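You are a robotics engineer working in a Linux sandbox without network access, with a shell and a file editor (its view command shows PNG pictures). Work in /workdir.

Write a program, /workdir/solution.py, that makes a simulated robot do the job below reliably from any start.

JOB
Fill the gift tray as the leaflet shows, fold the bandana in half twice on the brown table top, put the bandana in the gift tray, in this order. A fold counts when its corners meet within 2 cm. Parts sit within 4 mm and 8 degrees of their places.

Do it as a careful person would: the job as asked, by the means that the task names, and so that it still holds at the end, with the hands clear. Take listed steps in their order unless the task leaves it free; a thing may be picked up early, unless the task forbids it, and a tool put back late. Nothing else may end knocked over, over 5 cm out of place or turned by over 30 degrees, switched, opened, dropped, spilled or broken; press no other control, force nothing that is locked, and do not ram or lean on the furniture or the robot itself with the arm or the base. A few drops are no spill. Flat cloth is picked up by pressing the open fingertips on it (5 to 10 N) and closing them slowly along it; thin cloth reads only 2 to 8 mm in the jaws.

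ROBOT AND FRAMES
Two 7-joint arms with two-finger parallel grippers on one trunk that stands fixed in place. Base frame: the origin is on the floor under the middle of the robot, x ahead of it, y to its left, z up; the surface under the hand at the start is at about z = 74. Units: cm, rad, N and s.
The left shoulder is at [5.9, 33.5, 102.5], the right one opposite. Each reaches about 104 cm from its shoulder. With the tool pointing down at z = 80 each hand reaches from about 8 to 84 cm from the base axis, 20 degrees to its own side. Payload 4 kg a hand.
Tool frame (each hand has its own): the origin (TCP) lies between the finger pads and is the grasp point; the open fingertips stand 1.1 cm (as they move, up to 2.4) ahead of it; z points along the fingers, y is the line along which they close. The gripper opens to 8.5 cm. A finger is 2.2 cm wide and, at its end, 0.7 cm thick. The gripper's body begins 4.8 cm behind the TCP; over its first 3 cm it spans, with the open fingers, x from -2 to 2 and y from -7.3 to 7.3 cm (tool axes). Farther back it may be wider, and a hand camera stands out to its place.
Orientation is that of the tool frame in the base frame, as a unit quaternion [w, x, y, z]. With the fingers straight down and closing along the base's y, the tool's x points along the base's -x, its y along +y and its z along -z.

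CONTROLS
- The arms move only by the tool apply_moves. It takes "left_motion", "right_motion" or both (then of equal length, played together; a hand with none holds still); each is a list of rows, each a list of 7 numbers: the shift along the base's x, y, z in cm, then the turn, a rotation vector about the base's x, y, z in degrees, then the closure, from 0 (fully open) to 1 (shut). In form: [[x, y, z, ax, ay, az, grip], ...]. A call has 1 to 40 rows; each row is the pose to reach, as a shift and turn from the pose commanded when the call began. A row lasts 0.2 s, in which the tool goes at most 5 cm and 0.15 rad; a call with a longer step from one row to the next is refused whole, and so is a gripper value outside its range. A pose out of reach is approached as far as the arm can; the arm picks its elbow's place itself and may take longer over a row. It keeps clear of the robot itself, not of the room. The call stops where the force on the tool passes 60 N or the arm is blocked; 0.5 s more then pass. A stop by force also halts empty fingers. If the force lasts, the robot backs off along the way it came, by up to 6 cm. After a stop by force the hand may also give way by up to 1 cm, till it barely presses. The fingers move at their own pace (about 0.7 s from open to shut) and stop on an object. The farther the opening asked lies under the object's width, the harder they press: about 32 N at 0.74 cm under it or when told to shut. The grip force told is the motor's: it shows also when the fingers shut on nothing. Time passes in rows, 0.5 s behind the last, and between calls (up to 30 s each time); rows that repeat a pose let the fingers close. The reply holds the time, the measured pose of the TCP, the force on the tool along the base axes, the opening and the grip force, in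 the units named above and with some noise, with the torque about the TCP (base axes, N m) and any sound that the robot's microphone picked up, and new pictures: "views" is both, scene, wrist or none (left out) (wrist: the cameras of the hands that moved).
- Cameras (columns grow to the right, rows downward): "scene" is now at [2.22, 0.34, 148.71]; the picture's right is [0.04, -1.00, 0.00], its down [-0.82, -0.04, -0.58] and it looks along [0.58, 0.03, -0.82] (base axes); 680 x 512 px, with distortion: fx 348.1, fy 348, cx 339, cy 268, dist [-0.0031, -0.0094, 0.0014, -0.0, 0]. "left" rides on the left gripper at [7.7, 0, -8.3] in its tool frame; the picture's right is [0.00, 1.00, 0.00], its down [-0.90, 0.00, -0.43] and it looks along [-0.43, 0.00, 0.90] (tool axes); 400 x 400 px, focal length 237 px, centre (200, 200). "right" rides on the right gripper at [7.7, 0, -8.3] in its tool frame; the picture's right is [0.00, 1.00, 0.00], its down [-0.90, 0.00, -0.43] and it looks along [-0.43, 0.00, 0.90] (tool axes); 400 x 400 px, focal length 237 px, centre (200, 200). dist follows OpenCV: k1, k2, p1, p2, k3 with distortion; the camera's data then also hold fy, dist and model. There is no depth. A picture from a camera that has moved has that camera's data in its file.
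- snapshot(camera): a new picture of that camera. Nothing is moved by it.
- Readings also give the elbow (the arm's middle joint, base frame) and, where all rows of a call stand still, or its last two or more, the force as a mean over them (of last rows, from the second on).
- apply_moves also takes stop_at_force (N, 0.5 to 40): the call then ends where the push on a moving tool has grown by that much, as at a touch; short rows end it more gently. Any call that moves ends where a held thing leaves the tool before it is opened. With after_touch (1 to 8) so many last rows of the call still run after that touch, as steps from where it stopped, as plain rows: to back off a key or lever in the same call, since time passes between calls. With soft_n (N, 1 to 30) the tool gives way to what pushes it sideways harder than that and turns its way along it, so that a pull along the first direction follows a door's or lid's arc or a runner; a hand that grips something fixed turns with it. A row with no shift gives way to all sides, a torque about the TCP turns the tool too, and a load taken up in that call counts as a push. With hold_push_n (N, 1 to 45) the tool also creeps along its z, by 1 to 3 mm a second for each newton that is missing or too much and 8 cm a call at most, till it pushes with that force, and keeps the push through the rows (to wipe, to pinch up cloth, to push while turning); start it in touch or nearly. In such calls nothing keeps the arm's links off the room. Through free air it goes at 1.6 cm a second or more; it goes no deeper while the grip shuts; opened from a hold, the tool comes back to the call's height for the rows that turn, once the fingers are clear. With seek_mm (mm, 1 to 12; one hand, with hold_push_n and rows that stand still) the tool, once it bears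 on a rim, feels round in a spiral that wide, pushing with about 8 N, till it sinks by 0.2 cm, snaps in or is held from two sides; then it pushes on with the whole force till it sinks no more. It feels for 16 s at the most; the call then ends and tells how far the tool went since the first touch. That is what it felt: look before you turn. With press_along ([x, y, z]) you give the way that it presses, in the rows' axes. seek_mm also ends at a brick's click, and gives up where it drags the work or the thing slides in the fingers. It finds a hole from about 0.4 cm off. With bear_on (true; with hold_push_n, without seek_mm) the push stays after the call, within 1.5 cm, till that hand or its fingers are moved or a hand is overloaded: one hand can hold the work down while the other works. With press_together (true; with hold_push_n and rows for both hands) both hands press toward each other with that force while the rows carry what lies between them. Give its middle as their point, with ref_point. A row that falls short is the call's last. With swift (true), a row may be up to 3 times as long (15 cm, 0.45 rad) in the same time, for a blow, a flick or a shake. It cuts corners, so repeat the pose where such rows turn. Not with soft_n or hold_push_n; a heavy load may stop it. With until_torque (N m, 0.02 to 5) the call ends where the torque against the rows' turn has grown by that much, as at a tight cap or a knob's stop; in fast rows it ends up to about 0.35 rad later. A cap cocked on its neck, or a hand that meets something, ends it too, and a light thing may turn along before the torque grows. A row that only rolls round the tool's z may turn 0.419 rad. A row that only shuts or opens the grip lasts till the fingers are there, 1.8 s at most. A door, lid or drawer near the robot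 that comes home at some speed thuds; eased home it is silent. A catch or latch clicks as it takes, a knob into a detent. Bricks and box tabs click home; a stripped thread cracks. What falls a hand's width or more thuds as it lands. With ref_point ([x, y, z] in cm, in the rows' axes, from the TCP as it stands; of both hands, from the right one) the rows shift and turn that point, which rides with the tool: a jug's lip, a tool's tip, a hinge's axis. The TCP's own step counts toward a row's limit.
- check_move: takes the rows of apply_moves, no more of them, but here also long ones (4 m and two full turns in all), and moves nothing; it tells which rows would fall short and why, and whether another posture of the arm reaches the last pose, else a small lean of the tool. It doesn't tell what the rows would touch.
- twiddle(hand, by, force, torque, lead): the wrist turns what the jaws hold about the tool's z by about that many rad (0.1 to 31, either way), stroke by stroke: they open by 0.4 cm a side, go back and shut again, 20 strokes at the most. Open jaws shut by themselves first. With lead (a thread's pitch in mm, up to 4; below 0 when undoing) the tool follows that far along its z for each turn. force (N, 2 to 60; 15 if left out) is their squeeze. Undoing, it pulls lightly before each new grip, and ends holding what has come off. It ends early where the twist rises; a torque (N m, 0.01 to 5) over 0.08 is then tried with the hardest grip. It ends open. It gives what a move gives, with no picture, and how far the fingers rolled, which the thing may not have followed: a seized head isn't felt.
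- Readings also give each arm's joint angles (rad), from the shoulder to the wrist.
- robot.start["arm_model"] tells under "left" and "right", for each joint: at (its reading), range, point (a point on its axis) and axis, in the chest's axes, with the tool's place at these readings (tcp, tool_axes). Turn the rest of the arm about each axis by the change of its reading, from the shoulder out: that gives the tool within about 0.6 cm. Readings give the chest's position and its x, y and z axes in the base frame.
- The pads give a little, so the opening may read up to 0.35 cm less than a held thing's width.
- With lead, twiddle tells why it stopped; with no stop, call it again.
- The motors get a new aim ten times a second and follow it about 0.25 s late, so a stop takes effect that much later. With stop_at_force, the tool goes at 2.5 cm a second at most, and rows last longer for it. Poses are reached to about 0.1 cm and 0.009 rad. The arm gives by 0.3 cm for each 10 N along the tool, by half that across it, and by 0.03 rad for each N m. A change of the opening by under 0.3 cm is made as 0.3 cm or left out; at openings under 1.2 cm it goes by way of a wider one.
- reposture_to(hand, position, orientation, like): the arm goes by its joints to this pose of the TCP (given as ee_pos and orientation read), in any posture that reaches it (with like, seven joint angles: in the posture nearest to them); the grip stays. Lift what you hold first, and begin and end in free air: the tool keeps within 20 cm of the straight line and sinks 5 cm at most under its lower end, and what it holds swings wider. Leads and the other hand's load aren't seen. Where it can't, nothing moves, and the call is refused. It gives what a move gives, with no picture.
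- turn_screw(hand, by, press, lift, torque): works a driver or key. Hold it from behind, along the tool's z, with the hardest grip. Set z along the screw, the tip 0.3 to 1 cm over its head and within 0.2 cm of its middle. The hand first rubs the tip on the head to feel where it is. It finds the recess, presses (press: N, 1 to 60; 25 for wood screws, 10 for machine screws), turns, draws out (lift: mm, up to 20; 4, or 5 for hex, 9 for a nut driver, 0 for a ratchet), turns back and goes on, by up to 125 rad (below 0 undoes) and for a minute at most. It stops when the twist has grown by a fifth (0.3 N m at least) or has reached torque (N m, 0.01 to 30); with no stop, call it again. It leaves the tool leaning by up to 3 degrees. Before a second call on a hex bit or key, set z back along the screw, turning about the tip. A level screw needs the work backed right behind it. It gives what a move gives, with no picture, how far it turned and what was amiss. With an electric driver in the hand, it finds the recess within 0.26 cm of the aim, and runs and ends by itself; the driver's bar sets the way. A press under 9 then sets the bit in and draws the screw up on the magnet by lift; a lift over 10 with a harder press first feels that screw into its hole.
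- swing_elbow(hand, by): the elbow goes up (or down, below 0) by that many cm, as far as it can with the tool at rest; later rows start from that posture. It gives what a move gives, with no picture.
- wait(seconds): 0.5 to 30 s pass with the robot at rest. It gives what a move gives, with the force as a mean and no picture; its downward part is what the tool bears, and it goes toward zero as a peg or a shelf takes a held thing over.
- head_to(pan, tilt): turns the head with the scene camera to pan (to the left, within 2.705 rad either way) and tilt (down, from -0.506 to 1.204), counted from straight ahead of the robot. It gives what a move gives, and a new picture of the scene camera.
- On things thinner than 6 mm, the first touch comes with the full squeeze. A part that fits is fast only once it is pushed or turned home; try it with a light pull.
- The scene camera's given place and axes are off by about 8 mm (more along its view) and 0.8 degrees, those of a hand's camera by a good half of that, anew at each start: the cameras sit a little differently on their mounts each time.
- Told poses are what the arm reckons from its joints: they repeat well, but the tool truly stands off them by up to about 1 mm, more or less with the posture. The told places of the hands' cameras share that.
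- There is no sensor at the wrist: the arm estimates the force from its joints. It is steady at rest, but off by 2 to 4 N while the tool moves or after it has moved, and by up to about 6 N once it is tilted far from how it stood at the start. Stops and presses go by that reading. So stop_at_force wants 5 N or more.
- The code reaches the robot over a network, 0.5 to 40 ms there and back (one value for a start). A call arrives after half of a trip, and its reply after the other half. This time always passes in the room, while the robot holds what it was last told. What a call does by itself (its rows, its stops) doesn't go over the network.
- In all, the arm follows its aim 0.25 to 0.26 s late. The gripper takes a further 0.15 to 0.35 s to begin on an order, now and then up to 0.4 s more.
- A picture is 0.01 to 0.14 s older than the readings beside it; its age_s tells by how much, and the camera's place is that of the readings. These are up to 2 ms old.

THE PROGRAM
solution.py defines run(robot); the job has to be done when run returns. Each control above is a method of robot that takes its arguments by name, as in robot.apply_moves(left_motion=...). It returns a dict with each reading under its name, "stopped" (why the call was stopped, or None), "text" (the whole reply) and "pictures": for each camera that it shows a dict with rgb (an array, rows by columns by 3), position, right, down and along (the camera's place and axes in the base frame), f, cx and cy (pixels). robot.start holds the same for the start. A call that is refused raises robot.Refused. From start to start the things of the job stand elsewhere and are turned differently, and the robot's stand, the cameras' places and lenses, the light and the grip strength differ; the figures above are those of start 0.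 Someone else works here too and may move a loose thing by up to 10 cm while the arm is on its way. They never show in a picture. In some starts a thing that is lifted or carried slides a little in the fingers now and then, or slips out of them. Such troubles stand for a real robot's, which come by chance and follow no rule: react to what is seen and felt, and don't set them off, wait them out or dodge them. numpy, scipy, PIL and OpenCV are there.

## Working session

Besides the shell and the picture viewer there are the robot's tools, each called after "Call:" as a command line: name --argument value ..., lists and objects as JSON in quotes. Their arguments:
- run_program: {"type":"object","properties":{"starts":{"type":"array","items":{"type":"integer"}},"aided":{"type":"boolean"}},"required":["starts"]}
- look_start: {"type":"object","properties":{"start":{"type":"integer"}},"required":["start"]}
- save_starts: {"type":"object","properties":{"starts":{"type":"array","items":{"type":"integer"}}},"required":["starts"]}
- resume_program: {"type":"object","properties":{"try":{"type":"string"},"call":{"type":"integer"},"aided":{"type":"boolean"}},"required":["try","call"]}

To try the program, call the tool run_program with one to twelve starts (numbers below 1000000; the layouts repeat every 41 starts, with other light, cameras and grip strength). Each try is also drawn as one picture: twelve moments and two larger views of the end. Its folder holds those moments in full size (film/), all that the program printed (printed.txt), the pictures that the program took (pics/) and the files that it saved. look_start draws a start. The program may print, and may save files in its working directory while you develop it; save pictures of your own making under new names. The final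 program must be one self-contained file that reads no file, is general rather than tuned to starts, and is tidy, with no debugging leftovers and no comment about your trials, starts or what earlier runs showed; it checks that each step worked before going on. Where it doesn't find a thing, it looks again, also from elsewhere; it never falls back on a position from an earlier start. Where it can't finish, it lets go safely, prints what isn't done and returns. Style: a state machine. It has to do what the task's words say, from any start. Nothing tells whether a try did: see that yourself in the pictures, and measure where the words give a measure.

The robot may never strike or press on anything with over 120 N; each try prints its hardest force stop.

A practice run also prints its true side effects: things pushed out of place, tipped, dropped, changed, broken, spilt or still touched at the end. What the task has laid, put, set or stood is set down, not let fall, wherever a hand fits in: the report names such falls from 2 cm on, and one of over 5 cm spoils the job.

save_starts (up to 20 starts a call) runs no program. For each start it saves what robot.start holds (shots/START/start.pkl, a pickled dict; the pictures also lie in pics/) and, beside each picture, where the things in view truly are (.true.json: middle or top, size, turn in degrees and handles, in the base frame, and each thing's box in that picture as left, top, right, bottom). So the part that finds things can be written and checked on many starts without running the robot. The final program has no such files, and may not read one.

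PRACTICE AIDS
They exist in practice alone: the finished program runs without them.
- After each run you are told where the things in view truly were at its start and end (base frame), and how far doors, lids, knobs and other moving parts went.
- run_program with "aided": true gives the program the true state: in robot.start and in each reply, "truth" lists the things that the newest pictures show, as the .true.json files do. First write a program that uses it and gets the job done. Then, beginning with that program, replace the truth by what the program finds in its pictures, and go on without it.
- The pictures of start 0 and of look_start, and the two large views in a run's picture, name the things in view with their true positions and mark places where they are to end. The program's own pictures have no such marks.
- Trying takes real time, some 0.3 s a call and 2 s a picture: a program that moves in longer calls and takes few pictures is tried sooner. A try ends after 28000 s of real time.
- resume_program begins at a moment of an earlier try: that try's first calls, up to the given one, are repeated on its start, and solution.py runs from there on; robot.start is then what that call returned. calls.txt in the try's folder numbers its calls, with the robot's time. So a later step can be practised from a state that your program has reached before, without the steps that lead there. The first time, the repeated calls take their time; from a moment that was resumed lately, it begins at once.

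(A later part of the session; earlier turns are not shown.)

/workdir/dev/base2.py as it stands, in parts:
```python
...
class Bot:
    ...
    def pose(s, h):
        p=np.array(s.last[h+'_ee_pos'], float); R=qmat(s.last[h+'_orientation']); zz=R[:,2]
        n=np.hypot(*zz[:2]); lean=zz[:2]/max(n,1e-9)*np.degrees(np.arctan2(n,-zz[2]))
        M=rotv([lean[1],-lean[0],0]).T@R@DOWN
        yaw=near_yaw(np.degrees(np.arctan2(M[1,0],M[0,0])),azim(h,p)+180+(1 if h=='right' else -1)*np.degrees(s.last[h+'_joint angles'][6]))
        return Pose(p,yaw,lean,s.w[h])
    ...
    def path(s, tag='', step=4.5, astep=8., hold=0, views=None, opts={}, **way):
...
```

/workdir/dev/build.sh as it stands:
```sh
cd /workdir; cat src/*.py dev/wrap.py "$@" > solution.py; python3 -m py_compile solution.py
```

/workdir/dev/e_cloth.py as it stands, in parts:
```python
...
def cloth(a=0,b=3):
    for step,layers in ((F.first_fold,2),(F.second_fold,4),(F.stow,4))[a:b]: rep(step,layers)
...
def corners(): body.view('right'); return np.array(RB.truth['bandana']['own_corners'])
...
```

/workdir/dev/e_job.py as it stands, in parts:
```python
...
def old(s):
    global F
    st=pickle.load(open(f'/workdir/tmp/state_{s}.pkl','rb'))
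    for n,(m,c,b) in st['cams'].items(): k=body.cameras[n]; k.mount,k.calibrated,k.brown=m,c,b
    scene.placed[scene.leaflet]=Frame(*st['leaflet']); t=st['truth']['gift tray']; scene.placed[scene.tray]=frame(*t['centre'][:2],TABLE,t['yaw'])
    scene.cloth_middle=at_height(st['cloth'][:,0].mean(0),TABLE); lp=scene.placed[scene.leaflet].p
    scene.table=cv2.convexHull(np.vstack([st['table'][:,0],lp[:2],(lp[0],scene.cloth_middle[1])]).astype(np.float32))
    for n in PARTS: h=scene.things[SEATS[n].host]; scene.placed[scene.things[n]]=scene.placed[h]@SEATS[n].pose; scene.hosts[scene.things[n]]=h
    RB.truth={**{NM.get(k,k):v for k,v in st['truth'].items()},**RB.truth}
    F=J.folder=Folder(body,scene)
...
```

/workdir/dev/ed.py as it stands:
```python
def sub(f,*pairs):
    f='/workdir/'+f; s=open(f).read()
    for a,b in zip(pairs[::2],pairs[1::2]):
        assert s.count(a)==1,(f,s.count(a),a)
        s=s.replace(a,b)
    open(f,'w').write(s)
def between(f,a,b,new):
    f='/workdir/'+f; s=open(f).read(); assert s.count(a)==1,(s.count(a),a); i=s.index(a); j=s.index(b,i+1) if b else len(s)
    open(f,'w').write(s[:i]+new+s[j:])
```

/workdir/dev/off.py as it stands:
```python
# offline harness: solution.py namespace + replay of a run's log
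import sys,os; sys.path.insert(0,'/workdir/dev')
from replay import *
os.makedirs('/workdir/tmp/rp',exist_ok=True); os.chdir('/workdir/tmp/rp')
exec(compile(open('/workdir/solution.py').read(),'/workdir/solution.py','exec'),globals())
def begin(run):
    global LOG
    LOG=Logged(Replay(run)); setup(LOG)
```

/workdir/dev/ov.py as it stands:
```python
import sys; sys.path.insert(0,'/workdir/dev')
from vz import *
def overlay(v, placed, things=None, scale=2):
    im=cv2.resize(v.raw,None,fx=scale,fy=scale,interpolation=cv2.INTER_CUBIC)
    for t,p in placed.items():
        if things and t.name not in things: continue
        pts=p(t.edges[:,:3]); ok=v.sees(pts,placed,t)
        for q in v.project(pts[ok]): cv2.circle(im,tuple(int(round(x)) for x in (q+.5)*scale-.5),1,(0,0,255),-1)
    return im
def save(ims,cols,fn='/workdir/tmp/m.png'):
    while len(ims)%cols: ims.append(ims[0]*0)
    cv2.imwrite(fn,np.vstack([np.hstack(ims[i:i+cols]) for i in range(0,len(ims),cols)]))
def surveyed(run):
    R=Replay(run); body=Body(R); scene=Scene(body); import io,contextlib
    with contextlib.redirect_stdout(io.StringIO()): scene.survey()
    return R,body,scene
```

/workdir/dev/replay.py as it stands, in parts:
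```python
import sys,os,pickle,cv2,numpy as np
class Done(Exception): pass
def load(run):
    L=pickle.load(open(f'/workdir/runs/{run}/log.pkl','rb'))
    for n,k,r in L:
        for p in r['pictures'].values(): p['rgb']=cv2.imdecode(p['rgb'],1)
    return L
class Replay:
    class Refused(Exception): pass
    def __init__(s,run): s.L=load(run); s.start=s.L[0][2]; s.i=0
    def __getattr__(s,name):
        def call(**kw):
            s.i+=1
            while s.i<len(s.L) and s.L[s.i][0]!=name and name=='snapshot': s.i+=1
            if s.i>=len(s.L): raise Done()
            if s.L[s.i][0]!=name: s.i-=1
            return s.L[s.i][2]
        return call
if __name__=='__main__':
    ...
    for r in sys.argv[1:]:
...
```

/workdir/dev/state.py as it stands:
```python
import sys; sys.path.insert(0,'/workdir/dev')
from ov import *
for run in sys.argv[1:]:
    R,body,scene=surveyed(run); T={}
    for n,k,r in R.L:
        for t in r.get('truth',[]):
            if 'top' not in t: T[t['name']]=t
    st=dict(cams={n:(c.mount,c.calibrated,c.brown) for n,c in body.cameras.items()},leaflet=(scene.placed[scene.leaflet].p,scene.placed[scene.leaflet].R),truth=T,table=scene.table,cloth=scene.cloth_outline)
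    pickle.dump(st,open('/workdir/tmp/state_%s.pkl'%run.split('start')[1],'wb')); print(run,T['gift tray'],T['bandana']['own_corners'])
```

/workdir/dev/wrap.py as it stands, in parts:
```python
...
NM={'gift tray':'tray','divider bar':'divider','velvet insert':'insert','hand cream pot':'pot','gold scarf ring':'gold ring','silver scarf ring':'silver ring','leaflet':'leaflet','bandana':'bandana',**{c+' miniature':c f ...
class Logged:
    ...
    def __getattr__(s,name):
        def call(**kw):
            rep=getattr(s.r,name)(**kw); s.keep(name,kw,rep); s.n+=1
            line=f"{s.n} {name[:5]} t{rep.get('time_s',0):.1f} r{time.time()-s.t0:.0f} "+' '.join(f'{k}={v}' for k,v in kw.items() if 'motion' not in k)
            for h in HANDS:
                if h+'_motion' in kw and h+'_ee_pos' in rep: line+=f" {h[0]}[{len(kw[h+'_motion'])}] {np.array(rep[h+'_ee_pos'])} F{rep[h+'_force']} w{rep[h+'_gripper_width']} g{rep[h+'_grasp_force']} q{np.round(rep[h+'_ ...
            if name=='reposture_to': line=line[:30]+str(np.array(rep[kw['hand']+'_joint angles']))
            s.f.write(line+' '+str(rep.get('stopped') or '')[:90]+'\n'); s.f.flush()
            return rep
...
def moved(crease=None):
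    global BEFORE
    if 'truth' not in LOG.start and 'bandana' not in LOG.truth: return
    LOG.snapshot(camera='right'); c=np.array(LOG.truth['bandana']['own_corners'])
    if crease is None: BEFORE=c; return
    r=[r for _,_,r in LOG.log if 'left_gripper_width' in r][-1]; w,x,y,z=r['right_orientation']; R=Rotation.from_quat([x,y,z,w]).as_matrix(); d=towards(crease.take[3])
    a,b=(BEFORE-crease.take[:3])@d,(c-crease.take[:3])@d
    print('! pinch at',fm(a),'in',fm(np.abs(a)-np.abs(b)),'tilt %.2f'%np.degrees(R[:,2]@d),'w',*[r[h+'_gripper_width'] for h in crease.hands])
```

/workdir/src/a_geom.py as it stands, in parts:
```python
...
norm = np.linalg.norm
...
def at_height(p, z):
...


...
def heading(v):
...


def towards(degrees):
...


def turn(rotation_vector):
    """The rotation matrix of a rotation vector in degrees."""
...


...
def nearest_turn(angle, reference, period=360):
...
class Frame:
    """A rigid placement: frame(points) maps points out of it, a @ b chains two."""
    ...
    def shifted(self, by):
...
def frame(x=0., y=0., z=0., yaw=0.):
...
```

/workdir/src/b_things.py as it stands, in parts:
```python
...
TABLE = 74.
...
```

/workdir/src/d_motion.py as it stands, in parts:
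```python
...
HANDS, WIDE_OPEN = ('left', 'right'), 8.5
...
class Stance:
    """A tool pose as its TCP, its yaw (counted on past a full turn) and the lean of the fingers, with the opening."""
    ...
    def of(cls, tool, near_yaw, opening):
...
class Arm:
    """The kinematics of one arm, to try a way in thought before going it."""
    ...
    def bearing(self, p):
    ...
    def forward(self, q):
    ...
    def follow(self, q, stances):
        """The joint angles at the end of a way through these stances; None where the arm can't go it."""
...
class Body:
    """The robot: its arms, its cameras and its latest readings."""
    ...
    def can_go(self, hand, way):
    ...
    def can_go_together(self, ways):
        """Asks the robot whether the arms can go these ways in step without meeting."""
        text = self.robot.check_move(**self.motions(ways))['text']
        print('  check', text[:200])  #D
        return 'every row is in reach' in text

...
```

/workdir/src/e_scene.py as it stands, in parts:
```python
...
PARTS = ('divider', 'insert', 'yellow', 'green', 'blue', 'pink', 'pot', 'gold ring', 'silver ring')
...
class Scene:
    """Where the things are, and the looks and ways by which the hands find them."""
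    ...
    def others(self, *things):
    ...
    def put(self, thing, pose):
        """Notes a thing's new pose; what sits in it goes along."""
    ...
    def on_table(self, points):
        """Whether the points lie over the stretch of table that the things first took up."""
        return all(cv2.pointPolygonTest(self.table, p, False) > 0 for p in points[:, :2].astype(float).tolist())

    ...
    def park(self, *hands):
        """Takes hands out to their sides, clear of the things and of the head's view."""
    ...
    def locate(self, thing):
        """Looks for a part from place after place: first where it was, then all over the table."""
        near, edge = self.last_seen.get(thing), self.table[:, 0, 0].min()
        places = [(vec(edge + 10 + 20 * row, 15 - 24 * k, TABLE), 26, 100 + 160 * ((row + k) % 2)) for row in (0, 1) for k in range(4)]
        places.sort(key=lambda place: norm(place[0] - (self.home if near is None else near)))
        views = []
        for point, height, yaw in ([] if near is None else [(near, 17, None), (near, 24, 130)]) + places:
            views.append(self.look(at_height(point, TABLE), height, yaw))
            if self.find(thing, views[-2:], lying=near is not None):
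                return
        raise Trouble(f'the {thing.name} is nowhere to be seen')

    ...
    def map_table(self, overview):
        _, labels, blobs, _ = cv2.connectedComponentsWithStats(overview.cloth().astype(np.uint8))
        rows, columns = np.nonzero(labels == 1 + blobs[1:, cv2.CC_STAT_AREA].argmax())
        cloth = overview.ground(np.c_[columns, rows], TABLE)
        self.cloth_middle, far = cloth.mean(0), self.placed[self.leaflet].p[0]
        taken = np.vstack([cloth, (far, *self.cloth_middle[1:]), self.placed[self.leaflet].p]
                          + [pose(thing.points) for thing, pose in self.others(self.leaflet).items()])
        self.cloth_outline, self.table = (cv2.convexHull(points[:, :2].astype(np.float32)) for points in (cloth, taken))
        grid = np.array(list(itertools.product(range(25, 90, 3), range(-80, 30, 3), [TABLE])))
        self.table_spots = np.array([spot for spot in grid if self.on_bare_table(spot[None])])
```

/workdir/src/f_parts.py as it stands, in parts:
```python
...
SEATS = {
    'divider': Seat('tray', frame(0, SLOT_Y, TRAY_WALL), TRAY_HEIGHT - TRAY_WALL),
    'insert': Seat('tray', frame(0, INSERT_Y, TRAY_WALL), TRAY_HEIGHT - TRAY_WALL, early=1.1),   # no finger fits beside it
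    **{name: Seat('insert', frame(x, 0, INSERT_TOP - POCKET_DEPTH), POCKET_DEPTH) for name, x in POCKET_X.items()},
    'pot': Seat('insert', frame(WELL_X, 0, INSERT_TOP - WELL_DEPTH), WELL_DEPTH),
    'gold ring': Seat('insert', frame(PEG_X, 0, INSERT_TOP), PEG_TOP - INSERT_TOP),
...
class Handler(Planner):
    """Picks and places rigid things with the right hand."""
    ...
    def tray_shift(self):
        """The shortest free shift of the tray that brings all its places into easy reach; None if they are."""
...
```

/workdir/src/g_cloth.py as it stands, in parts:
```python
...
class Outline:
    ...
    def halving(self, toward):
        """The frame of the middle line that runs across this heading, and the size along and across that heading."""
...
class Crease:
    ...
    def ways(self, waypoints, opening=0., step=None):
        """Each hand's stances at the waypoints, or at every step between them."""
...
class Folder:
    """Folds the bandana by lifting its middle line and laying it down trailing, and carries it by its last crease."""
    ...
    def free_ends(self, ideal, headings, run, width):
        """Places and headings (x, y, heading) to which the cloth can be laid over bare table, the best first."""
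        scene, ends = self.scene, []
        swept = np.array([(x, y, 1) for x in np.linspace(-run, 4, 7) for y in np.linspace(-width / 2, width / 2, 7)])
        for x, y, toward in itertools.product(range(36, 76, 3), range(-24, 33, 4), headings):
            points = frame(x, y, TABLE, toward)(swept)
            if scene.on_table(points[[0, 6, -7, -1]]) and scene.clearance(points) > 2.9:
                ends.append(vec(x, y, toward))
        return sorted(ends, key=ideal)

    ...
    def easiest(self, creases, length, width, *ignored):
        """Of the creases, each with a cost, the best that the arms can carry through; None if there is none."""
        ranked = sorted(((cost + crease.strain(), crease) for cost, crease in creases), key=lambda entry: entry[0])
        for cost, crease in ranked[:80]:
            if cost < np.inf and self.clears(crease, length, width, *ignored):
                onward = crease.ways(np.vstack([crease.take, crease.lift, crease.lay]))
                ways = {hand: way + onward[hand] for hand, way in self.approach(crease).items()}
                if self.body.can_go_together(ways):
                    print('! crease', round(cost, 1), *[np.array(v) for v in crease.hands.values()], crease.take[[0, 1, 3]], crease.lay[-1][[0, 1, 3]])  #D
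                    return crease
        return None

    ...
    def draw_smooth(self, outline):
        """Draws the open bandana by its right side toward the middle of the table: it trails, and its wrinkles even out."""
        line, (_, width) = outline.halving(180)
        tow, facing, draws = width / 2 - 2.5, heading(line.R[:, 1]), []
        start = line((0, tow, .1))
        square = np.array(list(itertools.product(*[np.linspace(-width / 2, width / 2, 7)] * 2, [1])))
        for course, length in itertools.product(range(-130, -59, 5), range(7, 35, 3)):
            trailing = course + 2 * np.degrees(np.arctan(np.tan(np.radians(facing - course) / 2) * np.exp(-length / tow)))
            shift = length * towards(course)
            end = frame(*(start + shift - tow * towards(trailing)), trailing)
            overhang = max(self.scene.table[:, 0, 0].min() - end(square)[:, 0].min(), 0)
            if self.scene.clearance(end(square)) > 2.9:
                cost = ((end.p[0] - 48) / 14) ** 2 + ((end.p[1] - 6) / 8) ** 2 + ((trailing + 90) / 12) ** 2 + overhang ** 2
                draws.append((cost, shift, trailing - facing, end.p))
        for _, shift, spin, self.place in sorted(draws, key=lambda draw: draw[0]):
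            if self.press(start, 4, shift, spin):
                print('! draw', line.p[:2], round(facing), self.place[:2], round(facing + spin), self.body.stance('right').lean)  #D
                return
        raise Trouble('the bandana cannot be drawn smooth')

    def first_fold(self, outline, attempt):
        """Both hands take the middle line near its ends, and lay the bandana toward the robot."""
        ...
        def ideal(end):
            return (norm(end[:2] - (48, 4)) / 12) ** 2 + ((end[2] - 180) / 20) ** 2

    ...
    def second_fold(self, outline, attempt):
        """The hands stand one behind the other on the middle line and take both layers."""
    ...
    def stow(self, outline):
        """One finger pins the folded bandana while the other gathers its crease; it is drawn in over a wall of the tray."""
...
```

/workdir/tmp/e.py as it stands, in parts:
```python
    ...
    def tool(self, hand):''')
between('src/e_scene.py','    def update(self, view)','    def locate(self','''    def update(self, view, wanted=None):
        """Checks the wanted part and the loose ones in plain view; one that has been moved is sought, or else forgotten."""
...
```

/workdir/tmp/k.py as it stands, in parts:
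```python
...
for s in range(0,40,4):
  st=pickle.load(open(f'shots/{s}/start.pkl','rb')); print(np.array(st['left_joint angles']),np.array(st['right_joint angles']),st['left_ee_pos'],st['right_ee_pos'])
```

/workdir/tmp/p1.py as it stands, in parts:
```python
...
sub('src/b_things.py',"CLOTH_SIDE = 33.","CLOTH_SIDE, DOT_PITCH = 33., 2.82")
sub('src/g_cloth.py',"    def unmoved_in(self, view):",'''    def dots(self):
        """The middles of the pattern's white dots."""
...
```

```bash
cd /workdir; sed -i 's/scene.survey()/scene.survey(0)/' dev/ov.py; sh dev/build.sh; python dev/state.py 085_start6 085_start2; sh dev/build.sh dev/e_job.py; cat tmp/reach.py; grep -c . runs/085_start6/calls.txt; sed -n 176,180p runs/085_start6/calls.txt | cut -c1-150;  sed -n 191,194p runs/085_start2/calls.txt | cut -c1-150
```

```text
085_start6 {'name': 'gift tray', 'centre': [47.0, -36.5, 75.5], 'size': [21.8, 28.4, 3.0], 'yaw': -1.0, 'tilt': 0, 'foot_top_z': [74.0, 77.0]} [[38.4, -32.3, 74.8], [37.7, -33.1, 74.6], [37.3, -33.4, 74.5], [38.3, -32.4, 75.0]]
085_start2 {'name': 'gift tray', 'centre': [58.0, -38.0, 75.5], 'size': [21.8, 28.4, 3.0], 'yaw': 36.0, 'tilt': 0, 'foot_top_z': [74.0, 77.0]} [[50.8, 22.3, 74.2], [60.9, -9.0, 74.1], [92.6, 1.4, 74.3], [81.8, 32.9, 74.1]]
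import sys,glob,json,pickle; sys.path.insert(0,'/workdir/dev')
exec(''.join(open(f).read() for f in sorted(glob.glob('/workdir/src/*.py'))))
np.set_printoptions(precision=0,suppress=True)
for s in range(40):
    st=pickle.load(open(f'/workdir/shots/{s}/start.pkl','rb')); T=json.load(open(glob.glob(f'/workdir/shots/{s}/pics/*scene*.true.json')[0]))
    T=T if isinstance(T,list) else T['things']
    b=[t for t in T if t['name']=='bandana'][0]; c=np.array(b['own_corners']); tb=[t for t in T if 'table' in t['name']][0]
    E=(tb.get('top') or tb.get('centre'))[0]-36.5
    Lm,Rm=(c[0]+c[3])/2,(c[1]+c[2])/2; e=level(Lm-Rm); f=np.cross(e,UP); A=Arm(st,'right'); p=at_height(Rm+5*e,74)
    sp=[A.span(Stance.by_tips(p,90+heading(f),e*l,4).tool) for l in (0,15,30,45)]
    tr=([t for t in T if t['name']=='gift tray' and 'centre' in t]+[dict(centre=[0,0],yaw=0)])[0]; lf=([t for t in T if t['name']=='leaflet']+[dict(centre=[0,0])])[0]
    py=max(t['centre'][1]+(10 if t['name'] in('divider bar','velvet insert') else 2) for t in T if 'centre' in t and t['name'] not in('bandana','leaflet','gift tray') and 'table' not in t['name'])
    print(s,'E%.0f'%E,'c',c.mean(0)[:2],'yaw%.0f'%heading(f),'minx%.0f'%c[:,0].min(),'span',np.array(sp),'tray',np.array(tr['centre'][:2]),'%.0f'%tr['yaw'],'leaf',np.array(lf['centre'][:2]),'parts y%.0f'%py)
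249
176 303.7 s apply_moves
177 303.7 s snapshot
178 307.6 s apply_moves
179 307.7 s snapshot
180 307.8 s snapshot
191 326.7 s apply_moves
192 326.7 s snapshot
193 330.8 s apply_moves
194 330.9 s snapshot
```

```bash
cd /workdir; cat > dev/kin.py <<'E'
# kinematic dry run of the cloth steps on all saved layouts
import sys,glob,json,io,contextlib; sys.path.insert(0,'/workdir/dev')
from off import *
class Fake:
    def __init__(s,st): s.start=st; s.r=dict(st); s.arms={h:Arm(st,h) for h in HANDS}
    def set(s,h,tool,q):
        x,y,z,w=Rotation.from_matrix(tool.R).as_quat(); s.r={**s.r,h+'_ee_pos':tool.p,h+'_orientation':[w,x,y,z],h+'_joint angles':q,'stopped':None}
    def tool(s,h): w,x,y,z=s.r[h+'_orientation']; return Frame(s.r[h+'_ee_pos'],Rotation.from_quat([x,y,z,w]).as_matrix())
    def walk(s,h,rows):
        t=s.tool(h); ss=[Stance.of(t,0,0)]
        for r in rows: ss.append(Stance.of(Frame(t.p+r[:3],turn(r[3:6])@t.R),ss[-1].yaw,0))
        return ss[-1].tool,s.arms[h].follow(s.r[h+'_joint angles'],ss)
    def apply_moves(s,**kw):
        for h in HANDS:
            if h+'_motion' in kw:
                t,q=s.walk(h,kw[h+'_motion'])
                if q is None: print('! short',h,t.p); q=s.r[h+'_joint angles']
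                s.set(h,t,q); s.r[h+'_gripper_width']=max(8.5*(1-kw[h+'_motion'][-1][6]),.4)
        return s.r
    def check_move(s,**kw): return dict(text='every row is in reach' if all(s.walk(k[:-7],v)[1] is not None for k,v in kw.items()) else 'no')
    def reposture_to(s,hand,position,orientation,like):
        q=np.array([-.42,.34,.85,1.71,-.27,1.22,.3]) if hand=='left' else QR; p,R,_=s.arms[hand].forward(q); s.set(hand,Frame(p,R),q); return s.r
QR=[r for n,k,r in load('085_start6') if n=='reposture_to' and k['hand']=='right'][0]['right_joint angles']; QR=np.array(QR)
class Sq(Outline):
    def __init__(s,fr,a,b): s.corners=fr([(-a/2,-b/2,0),(a/2,-b/2,0),(a/2,b/2,0),(-a/2,b/2,0)]); s.middle=fr.p
    def middle_line(s,t,span): l,size=s.halving(t); return l,size[1],0
    def unmoved_in(s,v): return True
probe=moved=lambda *a:None; mirror_axis=lambda *a:(0,1)
def trial(s):
    st=pickle.load(open(f'/workdir/shots/{s}/start.pkl','rb')); T=json.load(open(glob.glob(f'/workdir/shots/{s}/pics/*scene*.true.json')[0])); T=T if isinstance(T,list) else T['things']
    T={t['name']:t for t in T if 'top' not in t}; c=np.array(T['bandana']['own_corners']); body=Body(Fake(st)); sc=Scene(body); body.view=lambda n:None
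    if 'gift tray' not in T: return print('! no tray')
    t=T['gift tray']; sc.placed[sc.tray]=frame(*t['centre'][:2],TABLE,t['yaw']); l=T['leaflet']; sc.placed[sc.leaflet]=Frame(at_height(l['centre'],TABLE)-(3,0,0),turn((0,0,90))@turn((12,0,0)))
    sc.cloth_middle=at_height(c.mean(0),TABLE); pts=np.vstack([c[:,:2],sc.placed[sc.tray](sc.tray.points)[:,:2],(l['centre'][0]-3,c.mean(0)[1])]+[u['centre'][:2] for n,u in T.items() if n in NM and 'centre' in u])
    sc.table=cv2.convexHull(pts.astype(np.float32))
    for n in PARTS: h=sc.things[SEATS[n].host]; sc.placed[sc.things[n]]=sc.placed[h]@SEATS[n].pose; sc.hosts[sc.things[n]]=h
    sh=Handler(body,sc).tray_shift()
    if sh is not None: sc.put(sc.tray,sc.placed[sc.tray].shifted(sh))
    sc.park(*HANDS); F=Folder(body,sc)
    def look():
        yaw=nearest_turn(F.leading-body.arms['right'].bearing(F.place),180,180 if F.folds==1 else 90); sc.look(at_height(F.place,TABLE),(44,24,24)[F.folds],yaw)
    o=Sq(frame(*sc.cloth_middle,heading(c[1]-c[0])),33,33); look(); spins=[]; pr=F.press
    F.press=lambda p,f,sh,sp:(spins.append(sp),pr(p,f,sh,sp))[1]
    F.draw_smooth(o)
    for k in range(3):
        o=Sq(frame(*F.place[:2],TABLE,heading(o.corners[1]-o.corners[0])+spins[-1]),33,33); look()
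        if F.first_fold(o,0): break
    else: return print('! FAIL 1')
    look(); F.second_fold(Sq(frame(*(F.place-1.5*towards(F.leading)),F.leading),16.3,33),0)
    look(); F.stow(Sq(frame(*(F.place-1.5*towards(F.leading)),F.leading),16.3,16.5))
for s in (map(int,sys.argv[1:]) if sys.argv[1:] else range(40)):
    b=io.StringIO(); t0=time.time()
    with contextlib.redirect_stdout(b):
        try: trial(s)
        except Trouble as e: print('! TROUBLE',e)
    import re
    print(s,'%.0fs'%(time.time()-t0),re.sub(r' +',' ',re.sub(r'(\.\d*)','',' '.join(l[2:] for l in b.getvalue().split('\n') if l.startswith('!') and 'mirror' not in l))).replace('[ ','[').replace(' ]',']').replace('crease','|'),flush=True)
E
timeout 550 python dev/kin.py 2 3 6 14 24 25 32
```

```text
Traceback (most recent call last):
  File "/workdir/dev/kin.py", line 54, in <module>
    try: trial(s)
         ~~~~~^^^
  File "/workdir/dev/kin.py", line 33, in trial
    t=T['gift tray']; sc.placed[sc.tray]=frame(*t['centre'][:2],TABLE,t['yaw']); l=T['leaflet']; sc.placed[sc.leaflet]=Frame(at_height(l['centre'],TABLE)-(3,0,0),turn((0,0,90))@turn((12,0,0)))
                                                                                   ~^^^^^^^^^^^
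KeyError: 'leaflet'
```

```bash
cd /workdir; python - <<'E'
import pickle,glob,json,numpy as np
st=pickle.load(open('tmp/state_6.pkl','rb')); print(st['leaflet'],st['truth'].get('leaflet'))
for s in range(40):
    T=json.load(open(glob.glob(f'/workdir/shots/{s}/pics/*scene*.true.json')[0])); T=T if isinstance(T,list) else T['things']
    print(s,[ (t['name'][:4],t.get('centre',t.get('top'))[:2],t.get('yaw')) for t in T if t['name'] in('leaflet','gift tray') or 'table' in t['name']][:3])
E
grep -n 'def find_leaflet' -A22 src/c_vision.py
```

```text
(array([ 81., -28.,  74.]), array([[-0.10452846,  0.8861255 ,  0.45150349],
       [-0.9945219 , -0.09313554, -0.04745493],
       [ 0.        , -0.4539905 ,  0.89100652]])) {'name': 'leaflet', 'centre': [90.9, -26.3, 87.3], 'size': [42.0, 19.3, 26.5], 'yaw': -96.0, 'tilt': 0, 'foot_top_z': [74.0, 100.5]}
0 [('gift', [55.1, -31.2], 78.0), ('brow', [70.5, 2.0], -90.0), ('gift', [58.9, -32.0], 78.0)]
1 [('gift', [57.3, -46.0], 7.0), ('brow', [70.5, -8.0], -90.0), ('gift', [57.7, -49.8], 7.0)]
2 [('gift', [57.9, -38.6], 36.0), ('brow', [75.5, 2.0], -90.0), ('gift', [60.2, -41.6], 36.0)]
3 [('gift', [53.8, -55.0], 113.0), ('brow', [70.5, -13.0], -90.0), ('gift', [57.3, -53.5], 113.0)]
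4 [('gift', [54.1, -40.3], -77.0), ('brow', [65.5, -3.0], -90.0), ('gift', [50.4, -41.1], -77.0)]
5 [('gift', [58.4, -39.1], -174.0), ('brow', [75.5, 2.0], -90.0), ('gift', [58.0, -35.3], -174.0)]
6 [('gift', [46.6, -37.0], -1.0), ('brow', [70.5, -3.0], -90.0), ('gift', [46.6, -40.8], -1.0)]
7 [('gift', [71.5, -43.1], -87.0), ('brow', [80.5, -3.0], -90.0), ('gift', [67.7, -43.3], -87.0)]
8 [('gift', [57.8, -48.9], 6.0), ('brow', [70.5, -8.0], -90.0), ('gift', [58.2, -52.6], 6.0)]
9 [('gift', [51.5, -42.2], 81.0), ('brow', [65.5, -8.0], -90.0), ('gift', [55.3, -42.8], 81.0)]
10 [('gift', [60.2, -48.2], 161.0), ('brow', [80.5, -3.0], -90.0), ('gift', [61.4, -44.6], 161.0)]
11 [('gift', [58.6, -44.2], -61.0), ('brow', [70.5, -3.0], -90.0), ('gift', [55.3, -46.1], -61.0)]
12 [('gift', [58.2, -38.4], -55.0), ('brow', [70.5, 2.0], -90.0), ('gift', [55.1, -40.6], -55.0)]
13 [('gift', [52.8, -39.3], 172.0), ('brow', [70.5, 2.0], -90.0), ('gift', [53.3, -35.6], 172.0)]
14 [('gift', [70.1, -54.0], 91.0), ('brow', [85.5, -13.0], -90.0), ('gift', [73.9, -53.9], 91.0)]
15 [('gift', [61.9, -49.1], -25.0), ('brow', [70.5, -8.0], -90.0), ('gift', [60.3, -52.5], -25.0)]
16 [('gift', [68.5, -52.2], 162.0), ('brow', [80.5, -13.0], -90.0), ('gift', [69.7, -48.6], 162.0)]
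17 [('gift', [71.4, -57.4], -89.0), ('brow', [80.5, -18.0], -90.0), ('gift', [67.6, -57.4], -89.0)]
18 [('gift', [56.1, -55.6], -116.0), ('brow', [70.5, -18.0], -90.0), ('gift', [52.6, -54.0], -116.0)]
19 [('gift', [60.8, -50.2], 160.0), ('brow', [70.5, -8.0], -90.0), ('gift', [62.1, -46.7], 160.0)]
20 [('gift', [50.8, -41.7], 1.0), ('brow', [65.5, -3.0], -90.0), ('gift', [50.9, -45.5], 1.0)]
21 [('gift', [61.3, -56.4], -19.0), ('brow', [75.5, -13.0], -90.0), ('gift', [60.0, -60.0], -19.0)]
22 [('gift', [54.9, -48.6], -91.0), ('brow', [75.5, -13.0], -90.0), ('gift', [51.1, -48.5], -91.0)]
23 [('gift', [53.0, -50.8], -112.0), ('brow', [65.5, -13.0], -90.0), ('gift', [49.5, -49.4], -112.0)]
24 [('gift', [66.5, -36.8], -18.0), ('brow', [80.5, 2.0], -90.0), ('gift', [65.3, -40.4], -18.0)]
25 [('gift', [71.8, -50.7], -75.0), ('brow', [85.5, -13.0], -90.0), ('gift', [68.2, -51.7], -75.0)]
26 [('gift', [64.3, -49.5], 10.0), ('brow', [75.5, -13.0], -90.0), ('gift', [65.0, -53.2], 10.0)]
27 [('gift', [63.5, -60.8], 166.0), ('brow', [75.5, -18.0], -90.0), ('gift', [64.4, -57.1], 166.0)]
28 [('gift', [60.9, -59.2], 15.0), ('brow', [70.5, -18.0], -90.0), ('gift', [61.9, -62.9], 15.0)]
29 [('gift', [70.0, -55.9], -68.0), ('brow', [80.5, -13.0], -90.0), ('gift', [66.5, -57.3], -68.0)]
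30 [('gift', [53.7, -52.3], -103.0), ('brow', [70.5, -13.0], -90.0), ('gift', [50.0, -51.4], -103.0)]
31 [('gift', [54.8, -30.1], 80.0), ('brow', [65.5, 2.0], -90.0), ('gift', [58.5, -30.8], 80.0)]
32 [('gift', [65.1, -45.0], -168.0), ('brow', [75.5, -8.0], -90.0), ('gift', [64.4, -41.2], -168.0)]
33 [('gift', [65.5, -53.5], 138.0), ('brow', [75.5, -8.0], -90.0), ('gift', [68.1, -50.7], 138.0)]
34 [('gift', [56.2, -54.4], -54.0), ('brow', [70.5, -13.0], -90.0), ('gift', [53.2, -56.7], -54.0)]
35 [('gift', [49.3, -46.4], -88.0), ('brow', [65.5, -13.0], -90.0), ('gift', [45.5, -46.5], -88.0)]
36 [('gift', [56.1, -38.6], -1.0), ('brow', [65.5, -3.0], -90.0), ('gift', [56.0, -42.4], -1.0)]
37 [('gift', [53.6, -57.9], -106.0), ('brow', [70.5, -18.0], -90.0), ('gift', [50.0, -56.9], -106.0)]
38 [('gift', [49.5, -47.3], -162.0), ('brow', [70.5, -3.0], -90.0), ('gift', [48.4, -43.7], -162.0)]
39 [('gift', [57.6, -42.2], 151.0), ('brow', [70.5, -3.0], -90.0), ('gift', [59.4, -38.9], 151.0)]
283:def find_leaflet(view, others):
284-    """The leaflet's pose by its foot: a pale line as long as itself, with bare table before it and beside it."""
285-    x, y = np.meshgrid(np.arange(30, 130, .5), np.arange(-100, 60, .5), indexing='ij')
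286-    pixels, known = view.project(np.stack([x, y, 0 * x + TABLE], -1)), ~view.cover(others) & ~view.cloth()
287-    contrast = view.sample(pixels, (known * (view.colour['pale'] * 1. - view.colour['brown'])).astype(np.float32)) * view.inside(pixels)
288-    offsets, best = np.stack(np.meshgrid(*[np.arange(-30, 30.1, .5)] * 2, 0, indexing='ij'), -1)[:, :, 0], (.55, None)
289-    for yaw in range(-130, -49, 2):
290-        along, behind, _ = np.moveaxis(frame(yaw=yaw).inv(offsets), -1, 0)
291-        face, front = (np.abs(along) < 20.5) & (behind > 0) & (behind < 1.5), (np.abs(along) < 21) & (behind < 0) & (behind > -1.5)
292-        beside = (np.abs(along) > 22) & (np.abs(along) < 27) & (behind > 0) & (behind < 1.5)
293-        score = cv2.filter2D(contrast, -1, .4 * face / face.sum() - .3 * front / front.sum() - .3 * beside / beside.sum())
294-        k = np.unravel_index(score.argmax(), score.shape)
295-        if score[k] > best[0]:
296-            best = score[k], frame(x[k], y[k], TABLE, yaw) @ Frame(R=turn((-27, 0, 0)))
297-    print('  leaflet', best[0], best[1] and (best[1].p, heading(best[1].R[:, 0])))  #D
298-    return best[1]
299-
300-
301-def rib_signs(views, placed, tray):
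302-    """How much more the tray's walls show ribs where its pose expects them than at the other end."""
303-    signs = []
304-    for end in (1, -1):
305-        total = 1e-6
```

```bash
cd /workdir; python - <<'E'
import sys; sys.path.insert(0,'dev')
from ed import *
sub('dev/kin.py',"    T={t['name']:t for t in T if 'top' not in t};","    tb=[t for t in T if 'table' in t['name']][0]; tb=tb.get('top') or tb['centre']\n    T={t['name']:t for t in T if 'top' not in t};",
"l=T['leaflet']; sc.placed[sc.leaflet]=Frame(at_height(l['centre'],TABLE)-(3,0,0),turn((0,0,90))@turn((12,0,0)))","l=T.get('leaflet',dict(centre=[tb[0]+18,tb[1]-22],yaw=-90)); sc.placed[sc.leaflet]=frame(l['centre'][0]-9.7,l['centre'][1],TABLE,l['yaw'])@Frame(R=turn((-27,0,0)))",
"(l['centre'][0]-3,c.mean(0)[1])]+[u['centre'][:2] for n,u in T.items() if n in NM and 'centre' in u])","(l['centre'][0]-9.7,c.mean(0)[1]),sc.placed[sc.leaflet].p[:2]]+[u['centre'][:2] for n,u in T.items() if n in NM and n!='leaflet' and 'centre' in u])")
E
timeout 550 python dev/kin.py 2 3 6 14 24 25 32
```

```text
Traceback (most recent call last):
  File "/workdir/dev/kin.py", line 55, in <module>
    try: trial(s)
         ~~~~~^^^
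  File "/workdir/dev/kin.py", line 48, in trial
    if F.first_fold(o,0): break
       ~~~~~~~~~~~~^^^^^
  File "/workdir/solution.py", line 1766, in first_fold
    self.pinch(crease, {'left': 8, 'right': 8})
    ~~~~~~~~~~^^^^^^^^^^^^^^^^^^^^^^^^^^^^^^^^^
  File "/workdir/solution.py", line 1664, in pinch
    moved()  #D
    ~~~~~^^
  File "/workdir/solution.py", line 2107, in moved
    if 'truth' not in LOG.start and 'bandana' not in LOG.truth: return
                      ^^^
NameError: name 'LOG' is not defined
```

```bash
cd /workdir; sed -i 's/^probe=moved=lambda \*a:None; mirror_axis=lambda \*a:(0,1)/import off; off.probe=off.moved=lambda *a:None; off.mirror_axis=lambda *a:(0,1)/' dev/kin.py; timeout 550 python dev/kin.py 2 3 6 14 24 25 32
```

```text
2 4s draw [62 34] -68 [63 7] -96 [24 17] | 2 [-13 0 1] [13 0 -1] [63 7 174] [54 0 180] | 6 [4 10 -1] [-4 35 1] [61 0 270] [54 8 270] | 2 [0 0 1] [54 12 -90] [58 -39 -234]
3 4s draw [53 16] -76 [54 7] -91 [0 0] | 2 [-13 0 1] [13 0 -1] [54 7 179] [51 0 180] | 5 [4 0 -1] [-4 25 1] [58 0 270] [51 4 270] | 0 [0 0 -1] [51 8 -90] [58 -56 -67]
6 3s draw [55 28] -79 [56 7] -92 [0 0] | 2 [-13 0 1] [13 0 -1] [56 7 178] [51 0 180] | 4 [4 0 -1] [-4 25 1] [58 0 270] [51 8 270] | 1 [0 0 -1] [51 12 -90] [49 -40 -1]
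14 2s draw [71 18] -90 [71 5] -93 [13 6] | 3 [-13 0 1] [13 0 -1] [71 5 176] [60 4 180] | 12 [4 20 -1] [-4 45 1] [67 4 270] [66 8 270] | 4 [0 15 1] [66 12 -90] [70 -53 -179]
24 4s draw [69 32] -81 [68 5] -97 [25 15] | 2 [-13 0 1] [13 0 -1] [68 5 172] [57 4 180] | 8 [4 10 -1] [-4 35 1] [64 4 270] [63 8 270] | 2 [0 15 -1] [63 12 -90] [64 -41 -18]
25 4s draw [70 19] -84 [70 6] -91 [13 6] | 2 [-13 0 1] [13 0 -1] [70 6 179] [57 4 180] | 8 [4 10 -1] [-4 35 1] [64 4 270] [63 8 270] | 3 [0 15 1] [63 12 -90] [53 -46 -255]
32 4s draw [60 22] -72 [62 4] -93 [12 7] | 2 [-13 0 1] [13 0 -1] [62 4 177] [54 0 180] | 6 [4 10 -1] [-4 35 1] [61 0 270] [54 8 270] | 1 [0 0 -1] [54 12 -90] [60 -43 -78]
```

```bash
cd /workdir; python - <<'E'
import sys; sys.path.insert(0,'dev')
from ed import *
f='src/e_scene.py'
sub(f,'''        """Whether the points lie over the stretch of table that the things first took up."""
        return all(cv2.pointPolygonTest(self.table, p, False) > 0 for p in points[:, :2].astype(float).tolist())''',
'''        """Whether the points lie over the stretch of table that the things first took up."""
        return ((points[:, :2] > self.table[0]) & (points[:, :2] < self.table[1])).all()''',
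"self.table[:, 0, 0].min()","self.table[0, 0]",
'''        self.cloth_middle, far = cloth.mean(0), self.placed[self.leaflet].p[0]
        taken = np.vstack([cloth, (far, *self.cloth_middle[1:]), self.placed[self.leaflet].p]
                          + [pose(thing.points) for thing, pose in self.others(self.leaflet).items()])
        self.cloth_outline, self.table = (cv2.convexHull(points[:, :2].astype(np.float32)) for points in (cloth, taken))
''','''        taken = np.vstack([cloth, self.placed[self.leaflet].p] + [pose(thing.points) for thing, pose in self.others(self.leaflet).items()])
        self.cloth_middle, self.cloth_outline = cloth.mean(0), cv2.convexHull(cloth[:, :2].astype(np.float32))
        self.table = np.array([taken.min(0), taken.max(0)])[:, :2]
''')
sub('src/g_cloth.py',"self.scene.table[:, 0, 0].min()","self.scene.table[0, 0]","np.linspace(-run, 4, 7)","np.linspace(-run, 2.5, 7)","range(36, 76, 3)","range(36, 76, 2)")
sub('dev/kin.py',"sc.table=cv2.convexHull(pts.astype(np.float32))","sc.table=np.array([pts.min(0),pts.max(0)])")
sub('dev/e_job.py',"    scene.table=cv2.convexHull(np.vstack([st['table'][:,0],lp[:2],(lp[0],scene.cloth_middle[1])]).astype(np.float32))","    scene.table=np.array(st['table']); scene.table=scene.table if scene.table.shape==(2,2) else np.array([scene.table[:,0].min(0),np.maximum(scene.table[:,0].max(0),lp[:2])])")
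E
sh dev/build.sh dev/e_job.py; (python dev/kin.py $(seq 0 19) > tmp/k1.txt 2>&1 &  python dev/kin.py $(seq 20 39) > tmp/k2.txt 2>&1; wait); cat tmp/k1.txt tmp/k2.txt | sed 's/\[-13 0 1\] \[13 0 -1\]//; s/draw//'
```

```text
0 4s  [56 32] -86 [55 4] -94 [11 9] | 3  [55 4 176] [50 4 180] | 4 [4 0 -1] [-4 25 1] [57 4 270] [52 8 270] | 1 [0 0 -1] [52 12 -90] [58 -35 -102]
1 4s  [56 22] -84 [57 7] -91 [0 0] | 2  [57 7 178] [52 4 180] | 4 [4 0 -1] [-4 25 1] [59 4 270] [52 8 270] | 1 [0 0 -1] [52 12 -90] [54 -50 -173]
2 3s  [62 34] -68 [63 7] -96 [24 17] | 2  [63 7 174] [52 4 180] | 4 [4 0 -1] [-4 25 1] [59 4 270] [52 8 270] | 1 [0 0 -1] [52 12 -90] [57 -43 -144]
3 3s  [53 16] -76 [54 7] -91 [0 0] | 3  [54 7 179] [50 0 180] | 4 [4 0 -1] [-4 25 1] [57 0 270] [52 8 270] | 1 [0 0 -1] [52 12 -90] [58 -56 -67]
4 2s  [53 27] -87 [53 5] -89 [0 0] draw [53 5] -89 [53 -1] -90 [0 -0] TROUBLE the bandana cannot be drawn smooth
5 4s  [62 31] -93 [61 6] -95 [12 8] | 2  [61 6 175] [52 0 180] | 4 [4 0 -1] [-4 25 1] [59 0 270] [54 8 270] | 1 [0 0 -1] [54 12 -90] [58 -38 -84]
6 4s  [55 28] -79 [56 7] -92 [0 0] | 3  [56 7 178] [50 0 180] | 4 [4 0 -1] [-4 25 1] [57 0 270] [52 8 270] | 1 [0 0 -1] [52 12 -90] [49 -40 -1]
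7 4s  [62 27] -85 [62 5] -93 [12 8] | 2  [62 5 177] [54 0 180] | 6 [4 10 -1] [-4 35 1] [61 0 270] [56 8 270] | 2 [0 0 1] [56 12 -90] [57 -36 -267]
8 4s  [59 22] -74 [61 7] -92 [12 7] | 2  [61 7 178] [52 4 180] | 4 [4 0 -1] [-4 25 1] [59 4 270] [52 8 270] | 1 [0 0 -1] [52 12 -90] [55 -53 -174]
9 3s  [54 23] -70 [55 5] -96 [0 0] draw [55 5] -96 [54 -1] -93 [0 -0] draw [54 -1] -93 [54 -8] -94 [0 0] TROUBLE the bandana cannot be drawn smooth
10 3s  [67 29] -105 [64 5] -92 [12 8] | 2  [64 5 177] [54 0 180] | 6 [4 10 -1] [-4 35 1] [61 0 270] [56 8 270] | 2 [0 0 1] [56 12 -90] [58 -43 -199]
11 3s  [58 29] -99 [56 7] -92 [0 0] | 2  [56 7 178] [52 4 180] | 4 [4 0 -1] [-4 25 1] [59 4 270] [52 8 270] | 1 [0 0 -1] [52 12 -90] [56 -48 -61]
12 4s  [55 28] -86 [54 6] -93 [0 0] | 3  [54 6 176] [50 0 180] | 4 [4 0 -1] [-4 25 1] [57 0 270] [52 8 270] | 1 [0 0 -1] [52 12 -90] [56 -43 -55]
13 4s  [57 31] -82 [58 6] -93 [12 8] | 2  [58 6 177] [52 4 180] | 4 [4 0 -1] [-4 25 1] [59 4 270] [52 8 270] | 1 [0 0 -1] [52 12 -90] [52 -38 -98]
14 4s  [71 18] -90 [71 5] -93 [13 6] | 3  [71 5 176] [56 4 180] | 8 [4 10 -1] [-4 35 1] [63 4 270] [62 8 270] | 4 [0 15 1] [62 12 -90] [70 -53 -179]
15 3s  [54 26] -87 [54 7] -89 [0 0] | 3  [54 7 180] [50 0 180] | 4 [4 0 -1] [-4 25 1] [57 0 270] [52 8 270] | 1 [0 0 -1] [52 12 -90] [63 -53 -25]
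16 4s  [63 16] -93 [63 6] -91 [0 -0] | 2  [63 6 178] [56 4 180] | 6 [4 10 -1] [-4 35 1] [63 4 270] [58 8 270] | 2 [0 0 1] [58 12 -90] [61 -44 -198]
17 4s  [62 13] -82 [63 6] -91 [0 -0] | 2  [63 6 178] [54 0 180] | 6 [4 10 -1] [-4 35 1] [61 0 270] [56 4 270] | 2 [0 15 1] [56 8 -90] [53 -49 -269]
18 4s  [53 11] -89 [53 4] -90 [0 -0] | 2  [53 4 180] [52 4 180] | 4 [4 0 -1] [-4 25 1] [59 4 270] [52 4 270] | 2 [0 0 1] [52 8 -90] [55 -55 -386] short right [40 -46 96] short right [39 -47 96] short right [55 -55 77] short right [55 -55 77] short right [57 -56 89]
19 4s  [60 23] -84 [60 7] -95 [0 0] | 3  [60 7 175] [50 0 180] | 4 [4 0 -1] [-4 25 1] [57 0 270] [52 8 270] | 1 [0 0 -1] [52 12 -90] [61 -49 -110]
20 4s  [50 31] -75 [52 6] -92 [0 0] draw [52 6] -92 [52 -0] -91 [0 -0] draw [52 -0] -91 [52 -7] -91 [0 -0] TROUBLE the bandana cannot be drawn smooth
21 4s  [60 13] -86 [60 7] -91 [0 -0] | 2  [60 7 178] [52 0 180] | 5 [4 0 -1] [-4 25 1] [59 0 270] [54 4 270] | 2 [0 0 1] [54 8 -90] [63 -61 -379] short right [46 -55 96] short right [63 -61 77] short right [63 -61 77] short right [65 -61 89]
22 4s  [63 19] -108 [60 4] -92 [0 0] | 2  [60 4 177] [52 4 180] | 4 [4 0 -1] [-4 25 1] [59 4 270] [52 8 270] | 2 [0 0 1] [52 12 -90] [54 -48 -361] short right [36 -48 96] short right [54 -48 77] short right [54 -48 77] short right [56 -48 89]
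23 4s  [50 20] -90 [50 7] -90 [0 0] | 2  [50 7 180] [52 4 180] | 4 [4 0 -1] [-4 25 1] [59 4 270] [52 8 270] | 1 [0 0 -1] [52 12 -90] [48 -52 -112]
24 5s  [69 32] -81 [68 5] -97 [25 15] | 2  [68 5 172] [56 4 180] | 7 [4 10 -1] [-4 35 1] [63 4 270] [60 8 270] | 2 [0 0 1] [60 12 -90] [58 -39 -198]
25 4s  [70 19] -84 [70 6] -91 [13 6] | 2  [70 6 179] [56 4 180] | 8 [4 10 -1] [-4 35 1] [63 4 270] [62 8 270] | 2 [0 0 1] [62 12 -90] [53 -46 -255]
26 4s  [60 19] -73 [62 7] -92 [0 -0] | 2  [62 7 178] [52 4 180] | 4 [4 0 -1] [-4 25 1] [59 4 270] [52 8 270] | 1 [0 0 1] [52 12 -90] [64 -50 -260]
27 4s  [63 15] -88 [63 5] -91 [0 -0] | 2  [63 5 178] [54 0 180] | 6 [4 10 -1] [-4 35 1] [61 0 270] [56 8 270] | 2 [0 0 1] [56 12 -90] [56 -50 -194]
28 4s  [54 11] -86 [54 5] -89 [0 -0] | 2  [54 5 180] [52 4 180] | 4 [4 0 -1] [-4 25 1] [59 4 270] [52 4 270] | 1 [0 0 -1] [52 8 -90] [58 -63 -165]
29 4s  [63 17] -77 [64 5] -91 [13 6] | 2  [64 5 179] [54 0 180] | 6 [4 10 -1] [-4 35 1] [61 0 270] [56 8 270] | 2 [0 0 1] [56 12 -90] [51 -52 -248]
30 3s  [58 19] -74 [59 7] -92 [0 0] | 3  [59 7 177] [50 0 180] | 4 [4 0 -1] [-4 25 1] [57 0 270] [52 8 270] | 1 [0 0 -1] [52 12 -90] [49 -54 -103]
31 1s  [50 28] -86 [50 6] -89 [0 0] TROUBLE the bandana cannot be drawn smooth
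32 3s  [60 22] -72 [62 4] -93 [12 7] | 2  [62 4 177] [52 4 180] | 4 [4 0 -1] [-4 25 1] [59 4 270] [52 8 270] | 1 [0 0 -1] [52 12 -90] [60 -43 -78]
33 3s  [56 22] -85 [57 6] -92 [0 0] | 2  [57 6 178] [52 4 180] | 4 [4 0 -1] [-4 25 1] [59 4 270] [52 8 270] | 1 [0 0 -1] [52 12 -90] [66 -52 -132]
34 3s  [54 18] -83 [55 5] -90 [0 0] | 3  [55 5 179] [50 0 180] | 4 [4 0 -1] [-4 25 1] [57 0 270] [52 8 270] | 1 [0 0 -1] [52 12 -90] [54 -59 -54]
35 3s  [51 17] -76 [52 4] -91 [0 0] | 3  [52 4 179] [50 0 180] | 4 [4 0 -1] [-4 25 1] [57 0 270] [52 8 270] | 1 [0 0 -1] [52 12 -90] [45 -49 -88]
36 3s  [50 25] -91 [50 6] -90 [0 0] | 2  [50 6 179] [52 4 180] | 4 [4 0 -1] [-4 25 1] [59 4 270] [52 8 270] | 1 [0 0 -1] [52 12 -90] [52 -42 -181]
37 3s  [54 12] -91 [54 5] -90 [0 -0] | 2  [54 5 179] [52 4 180] | 4 [4 0 -1] [-4 25 1] [59 4 270] [52 4 270] | 1 [0 0 1] [52 8 -90] [52 -57 -376] short right [36 -52 96] short right [53 -57 77] short right [53 -57 77] short right [55 -58 89]
38 3s  [56 27] -87 [56 5] -93 [0 0] | 2  [56 5 176] [52 4 180] | 4 [4 0 -1] [-4 25 1] [59 4 270] [52 8 270] | 1 [0 0 -1] [52 12 -90] [49 -46 -72]
39 3s  [57 28] -80 [58 6] -92 [12 8] | 2  [58 6 178] [52 4 180] | 4 [4 0 -1] [-4 25 1] [59 4 270] [52 8 270] | 1 [0 0 -1] [52 12 -90] [57 -41 -119]
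```

```bash
cd /workdir; python - <<'E'
import sys; sys.path.insert(0,'dev')
from ed import *
sub('src/g_cloth.py',"if self.body.can_go_together(ways):","if self.body.can_go_together(ways) if 'left' in ways else self.body.can_go('right', ways['right']):",
"norm(end[:2] - (48, 4)) / 12","norm(end[:2] - (52, 4)) / 12","(end.p[0] - 48) / 14","(end.p[0] - 53) / 14","ranked[:80]","ranked[:150]")
E
sh dev/build.sh dev/e_job.py; (python dev/kin.py $(seq 0 19) > tmp/k1.txt 2>&1 &  python dev/kin.py $(seq 20 39) > tmp/k2.txt 2>&1; wait); cat tmp/k1.txt tmp/k2.txt | sed 's/\[-13 0 1\] \[13 0 -1\]//; s/draw//' | grep 'TROU\|short\|draw\|FAIL\|^4 \|^9 \|^18 \|^21 \|^22 \|^31 \|^37 '; cat tmp/queue.txt
```

```text
4 3s  [53 27] -87 [53 5] -89 [0 0] draw [53 5] -89 [53 -1] -90 [0 -0] TROUBLE the bandana cannot be drawn smooth
9 3s  [54 23] -70 [55 5] -96 [0 0] draw [55 5] -96 [54 -1] -93 [0 -0] draw [54 -1] -93 [54 -8] -94 [0 0] TROUBLE the bandana cannot be drawn smooth
18 2s  [53 11] -89 [53 4] -90 [0 -0] | 2  [53 4 180] [54 4 180] | 5 [4 0 -1] [-4 25 1] [61 4 270] [52 4 270] | 0 [0 0 -1] [52 8 -90] [51 -56 -116]
20 2s  [50 31] -75 [52 6] -92 [0 0] draw [52 6] -92 [52 -0] -89 [0 -0] draw [52 -0] -89 [52 -7] -89 [0 0] TROUBLE the bandana cannot be drawn smooth
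21 3s  [60 13] -86 [60 6] -89 [0 -0] | 2  [60 6 180] [56 4 180] | 6 [4 10 -1] [-4 35 1] [63 4 270] [54 4 270] | 1 [0 0 -1] [54 8 -90] [57 -59 -199]
22 3s  [63 19] -108 [60 4] -92 [0 0] | 2  [60 4 177] [56 4 180] | 6 [4 10 -1] [-4 35 1] [63 4 270] [54 8 270] | 1 [0 0 -1] [54 12 -90] [50 -51 -91]
31 1s  [50 28] -86 [50 6] -89 [0 0] TROUBLE the bandana cannot be drawn smooth
37 3s  [54 12] -91 [54 5] -90 [0 -0] | 2  [54 5 179] [54 4 180] | 5 [4 0 -1] [-4 25 1] [61 4 270] [52 4 270] | 0 [0 0 -1] [52 8 -90] [48 -59 -106]
old(6); go(until='fold_again')
old(2); go(until='fold_again')
```

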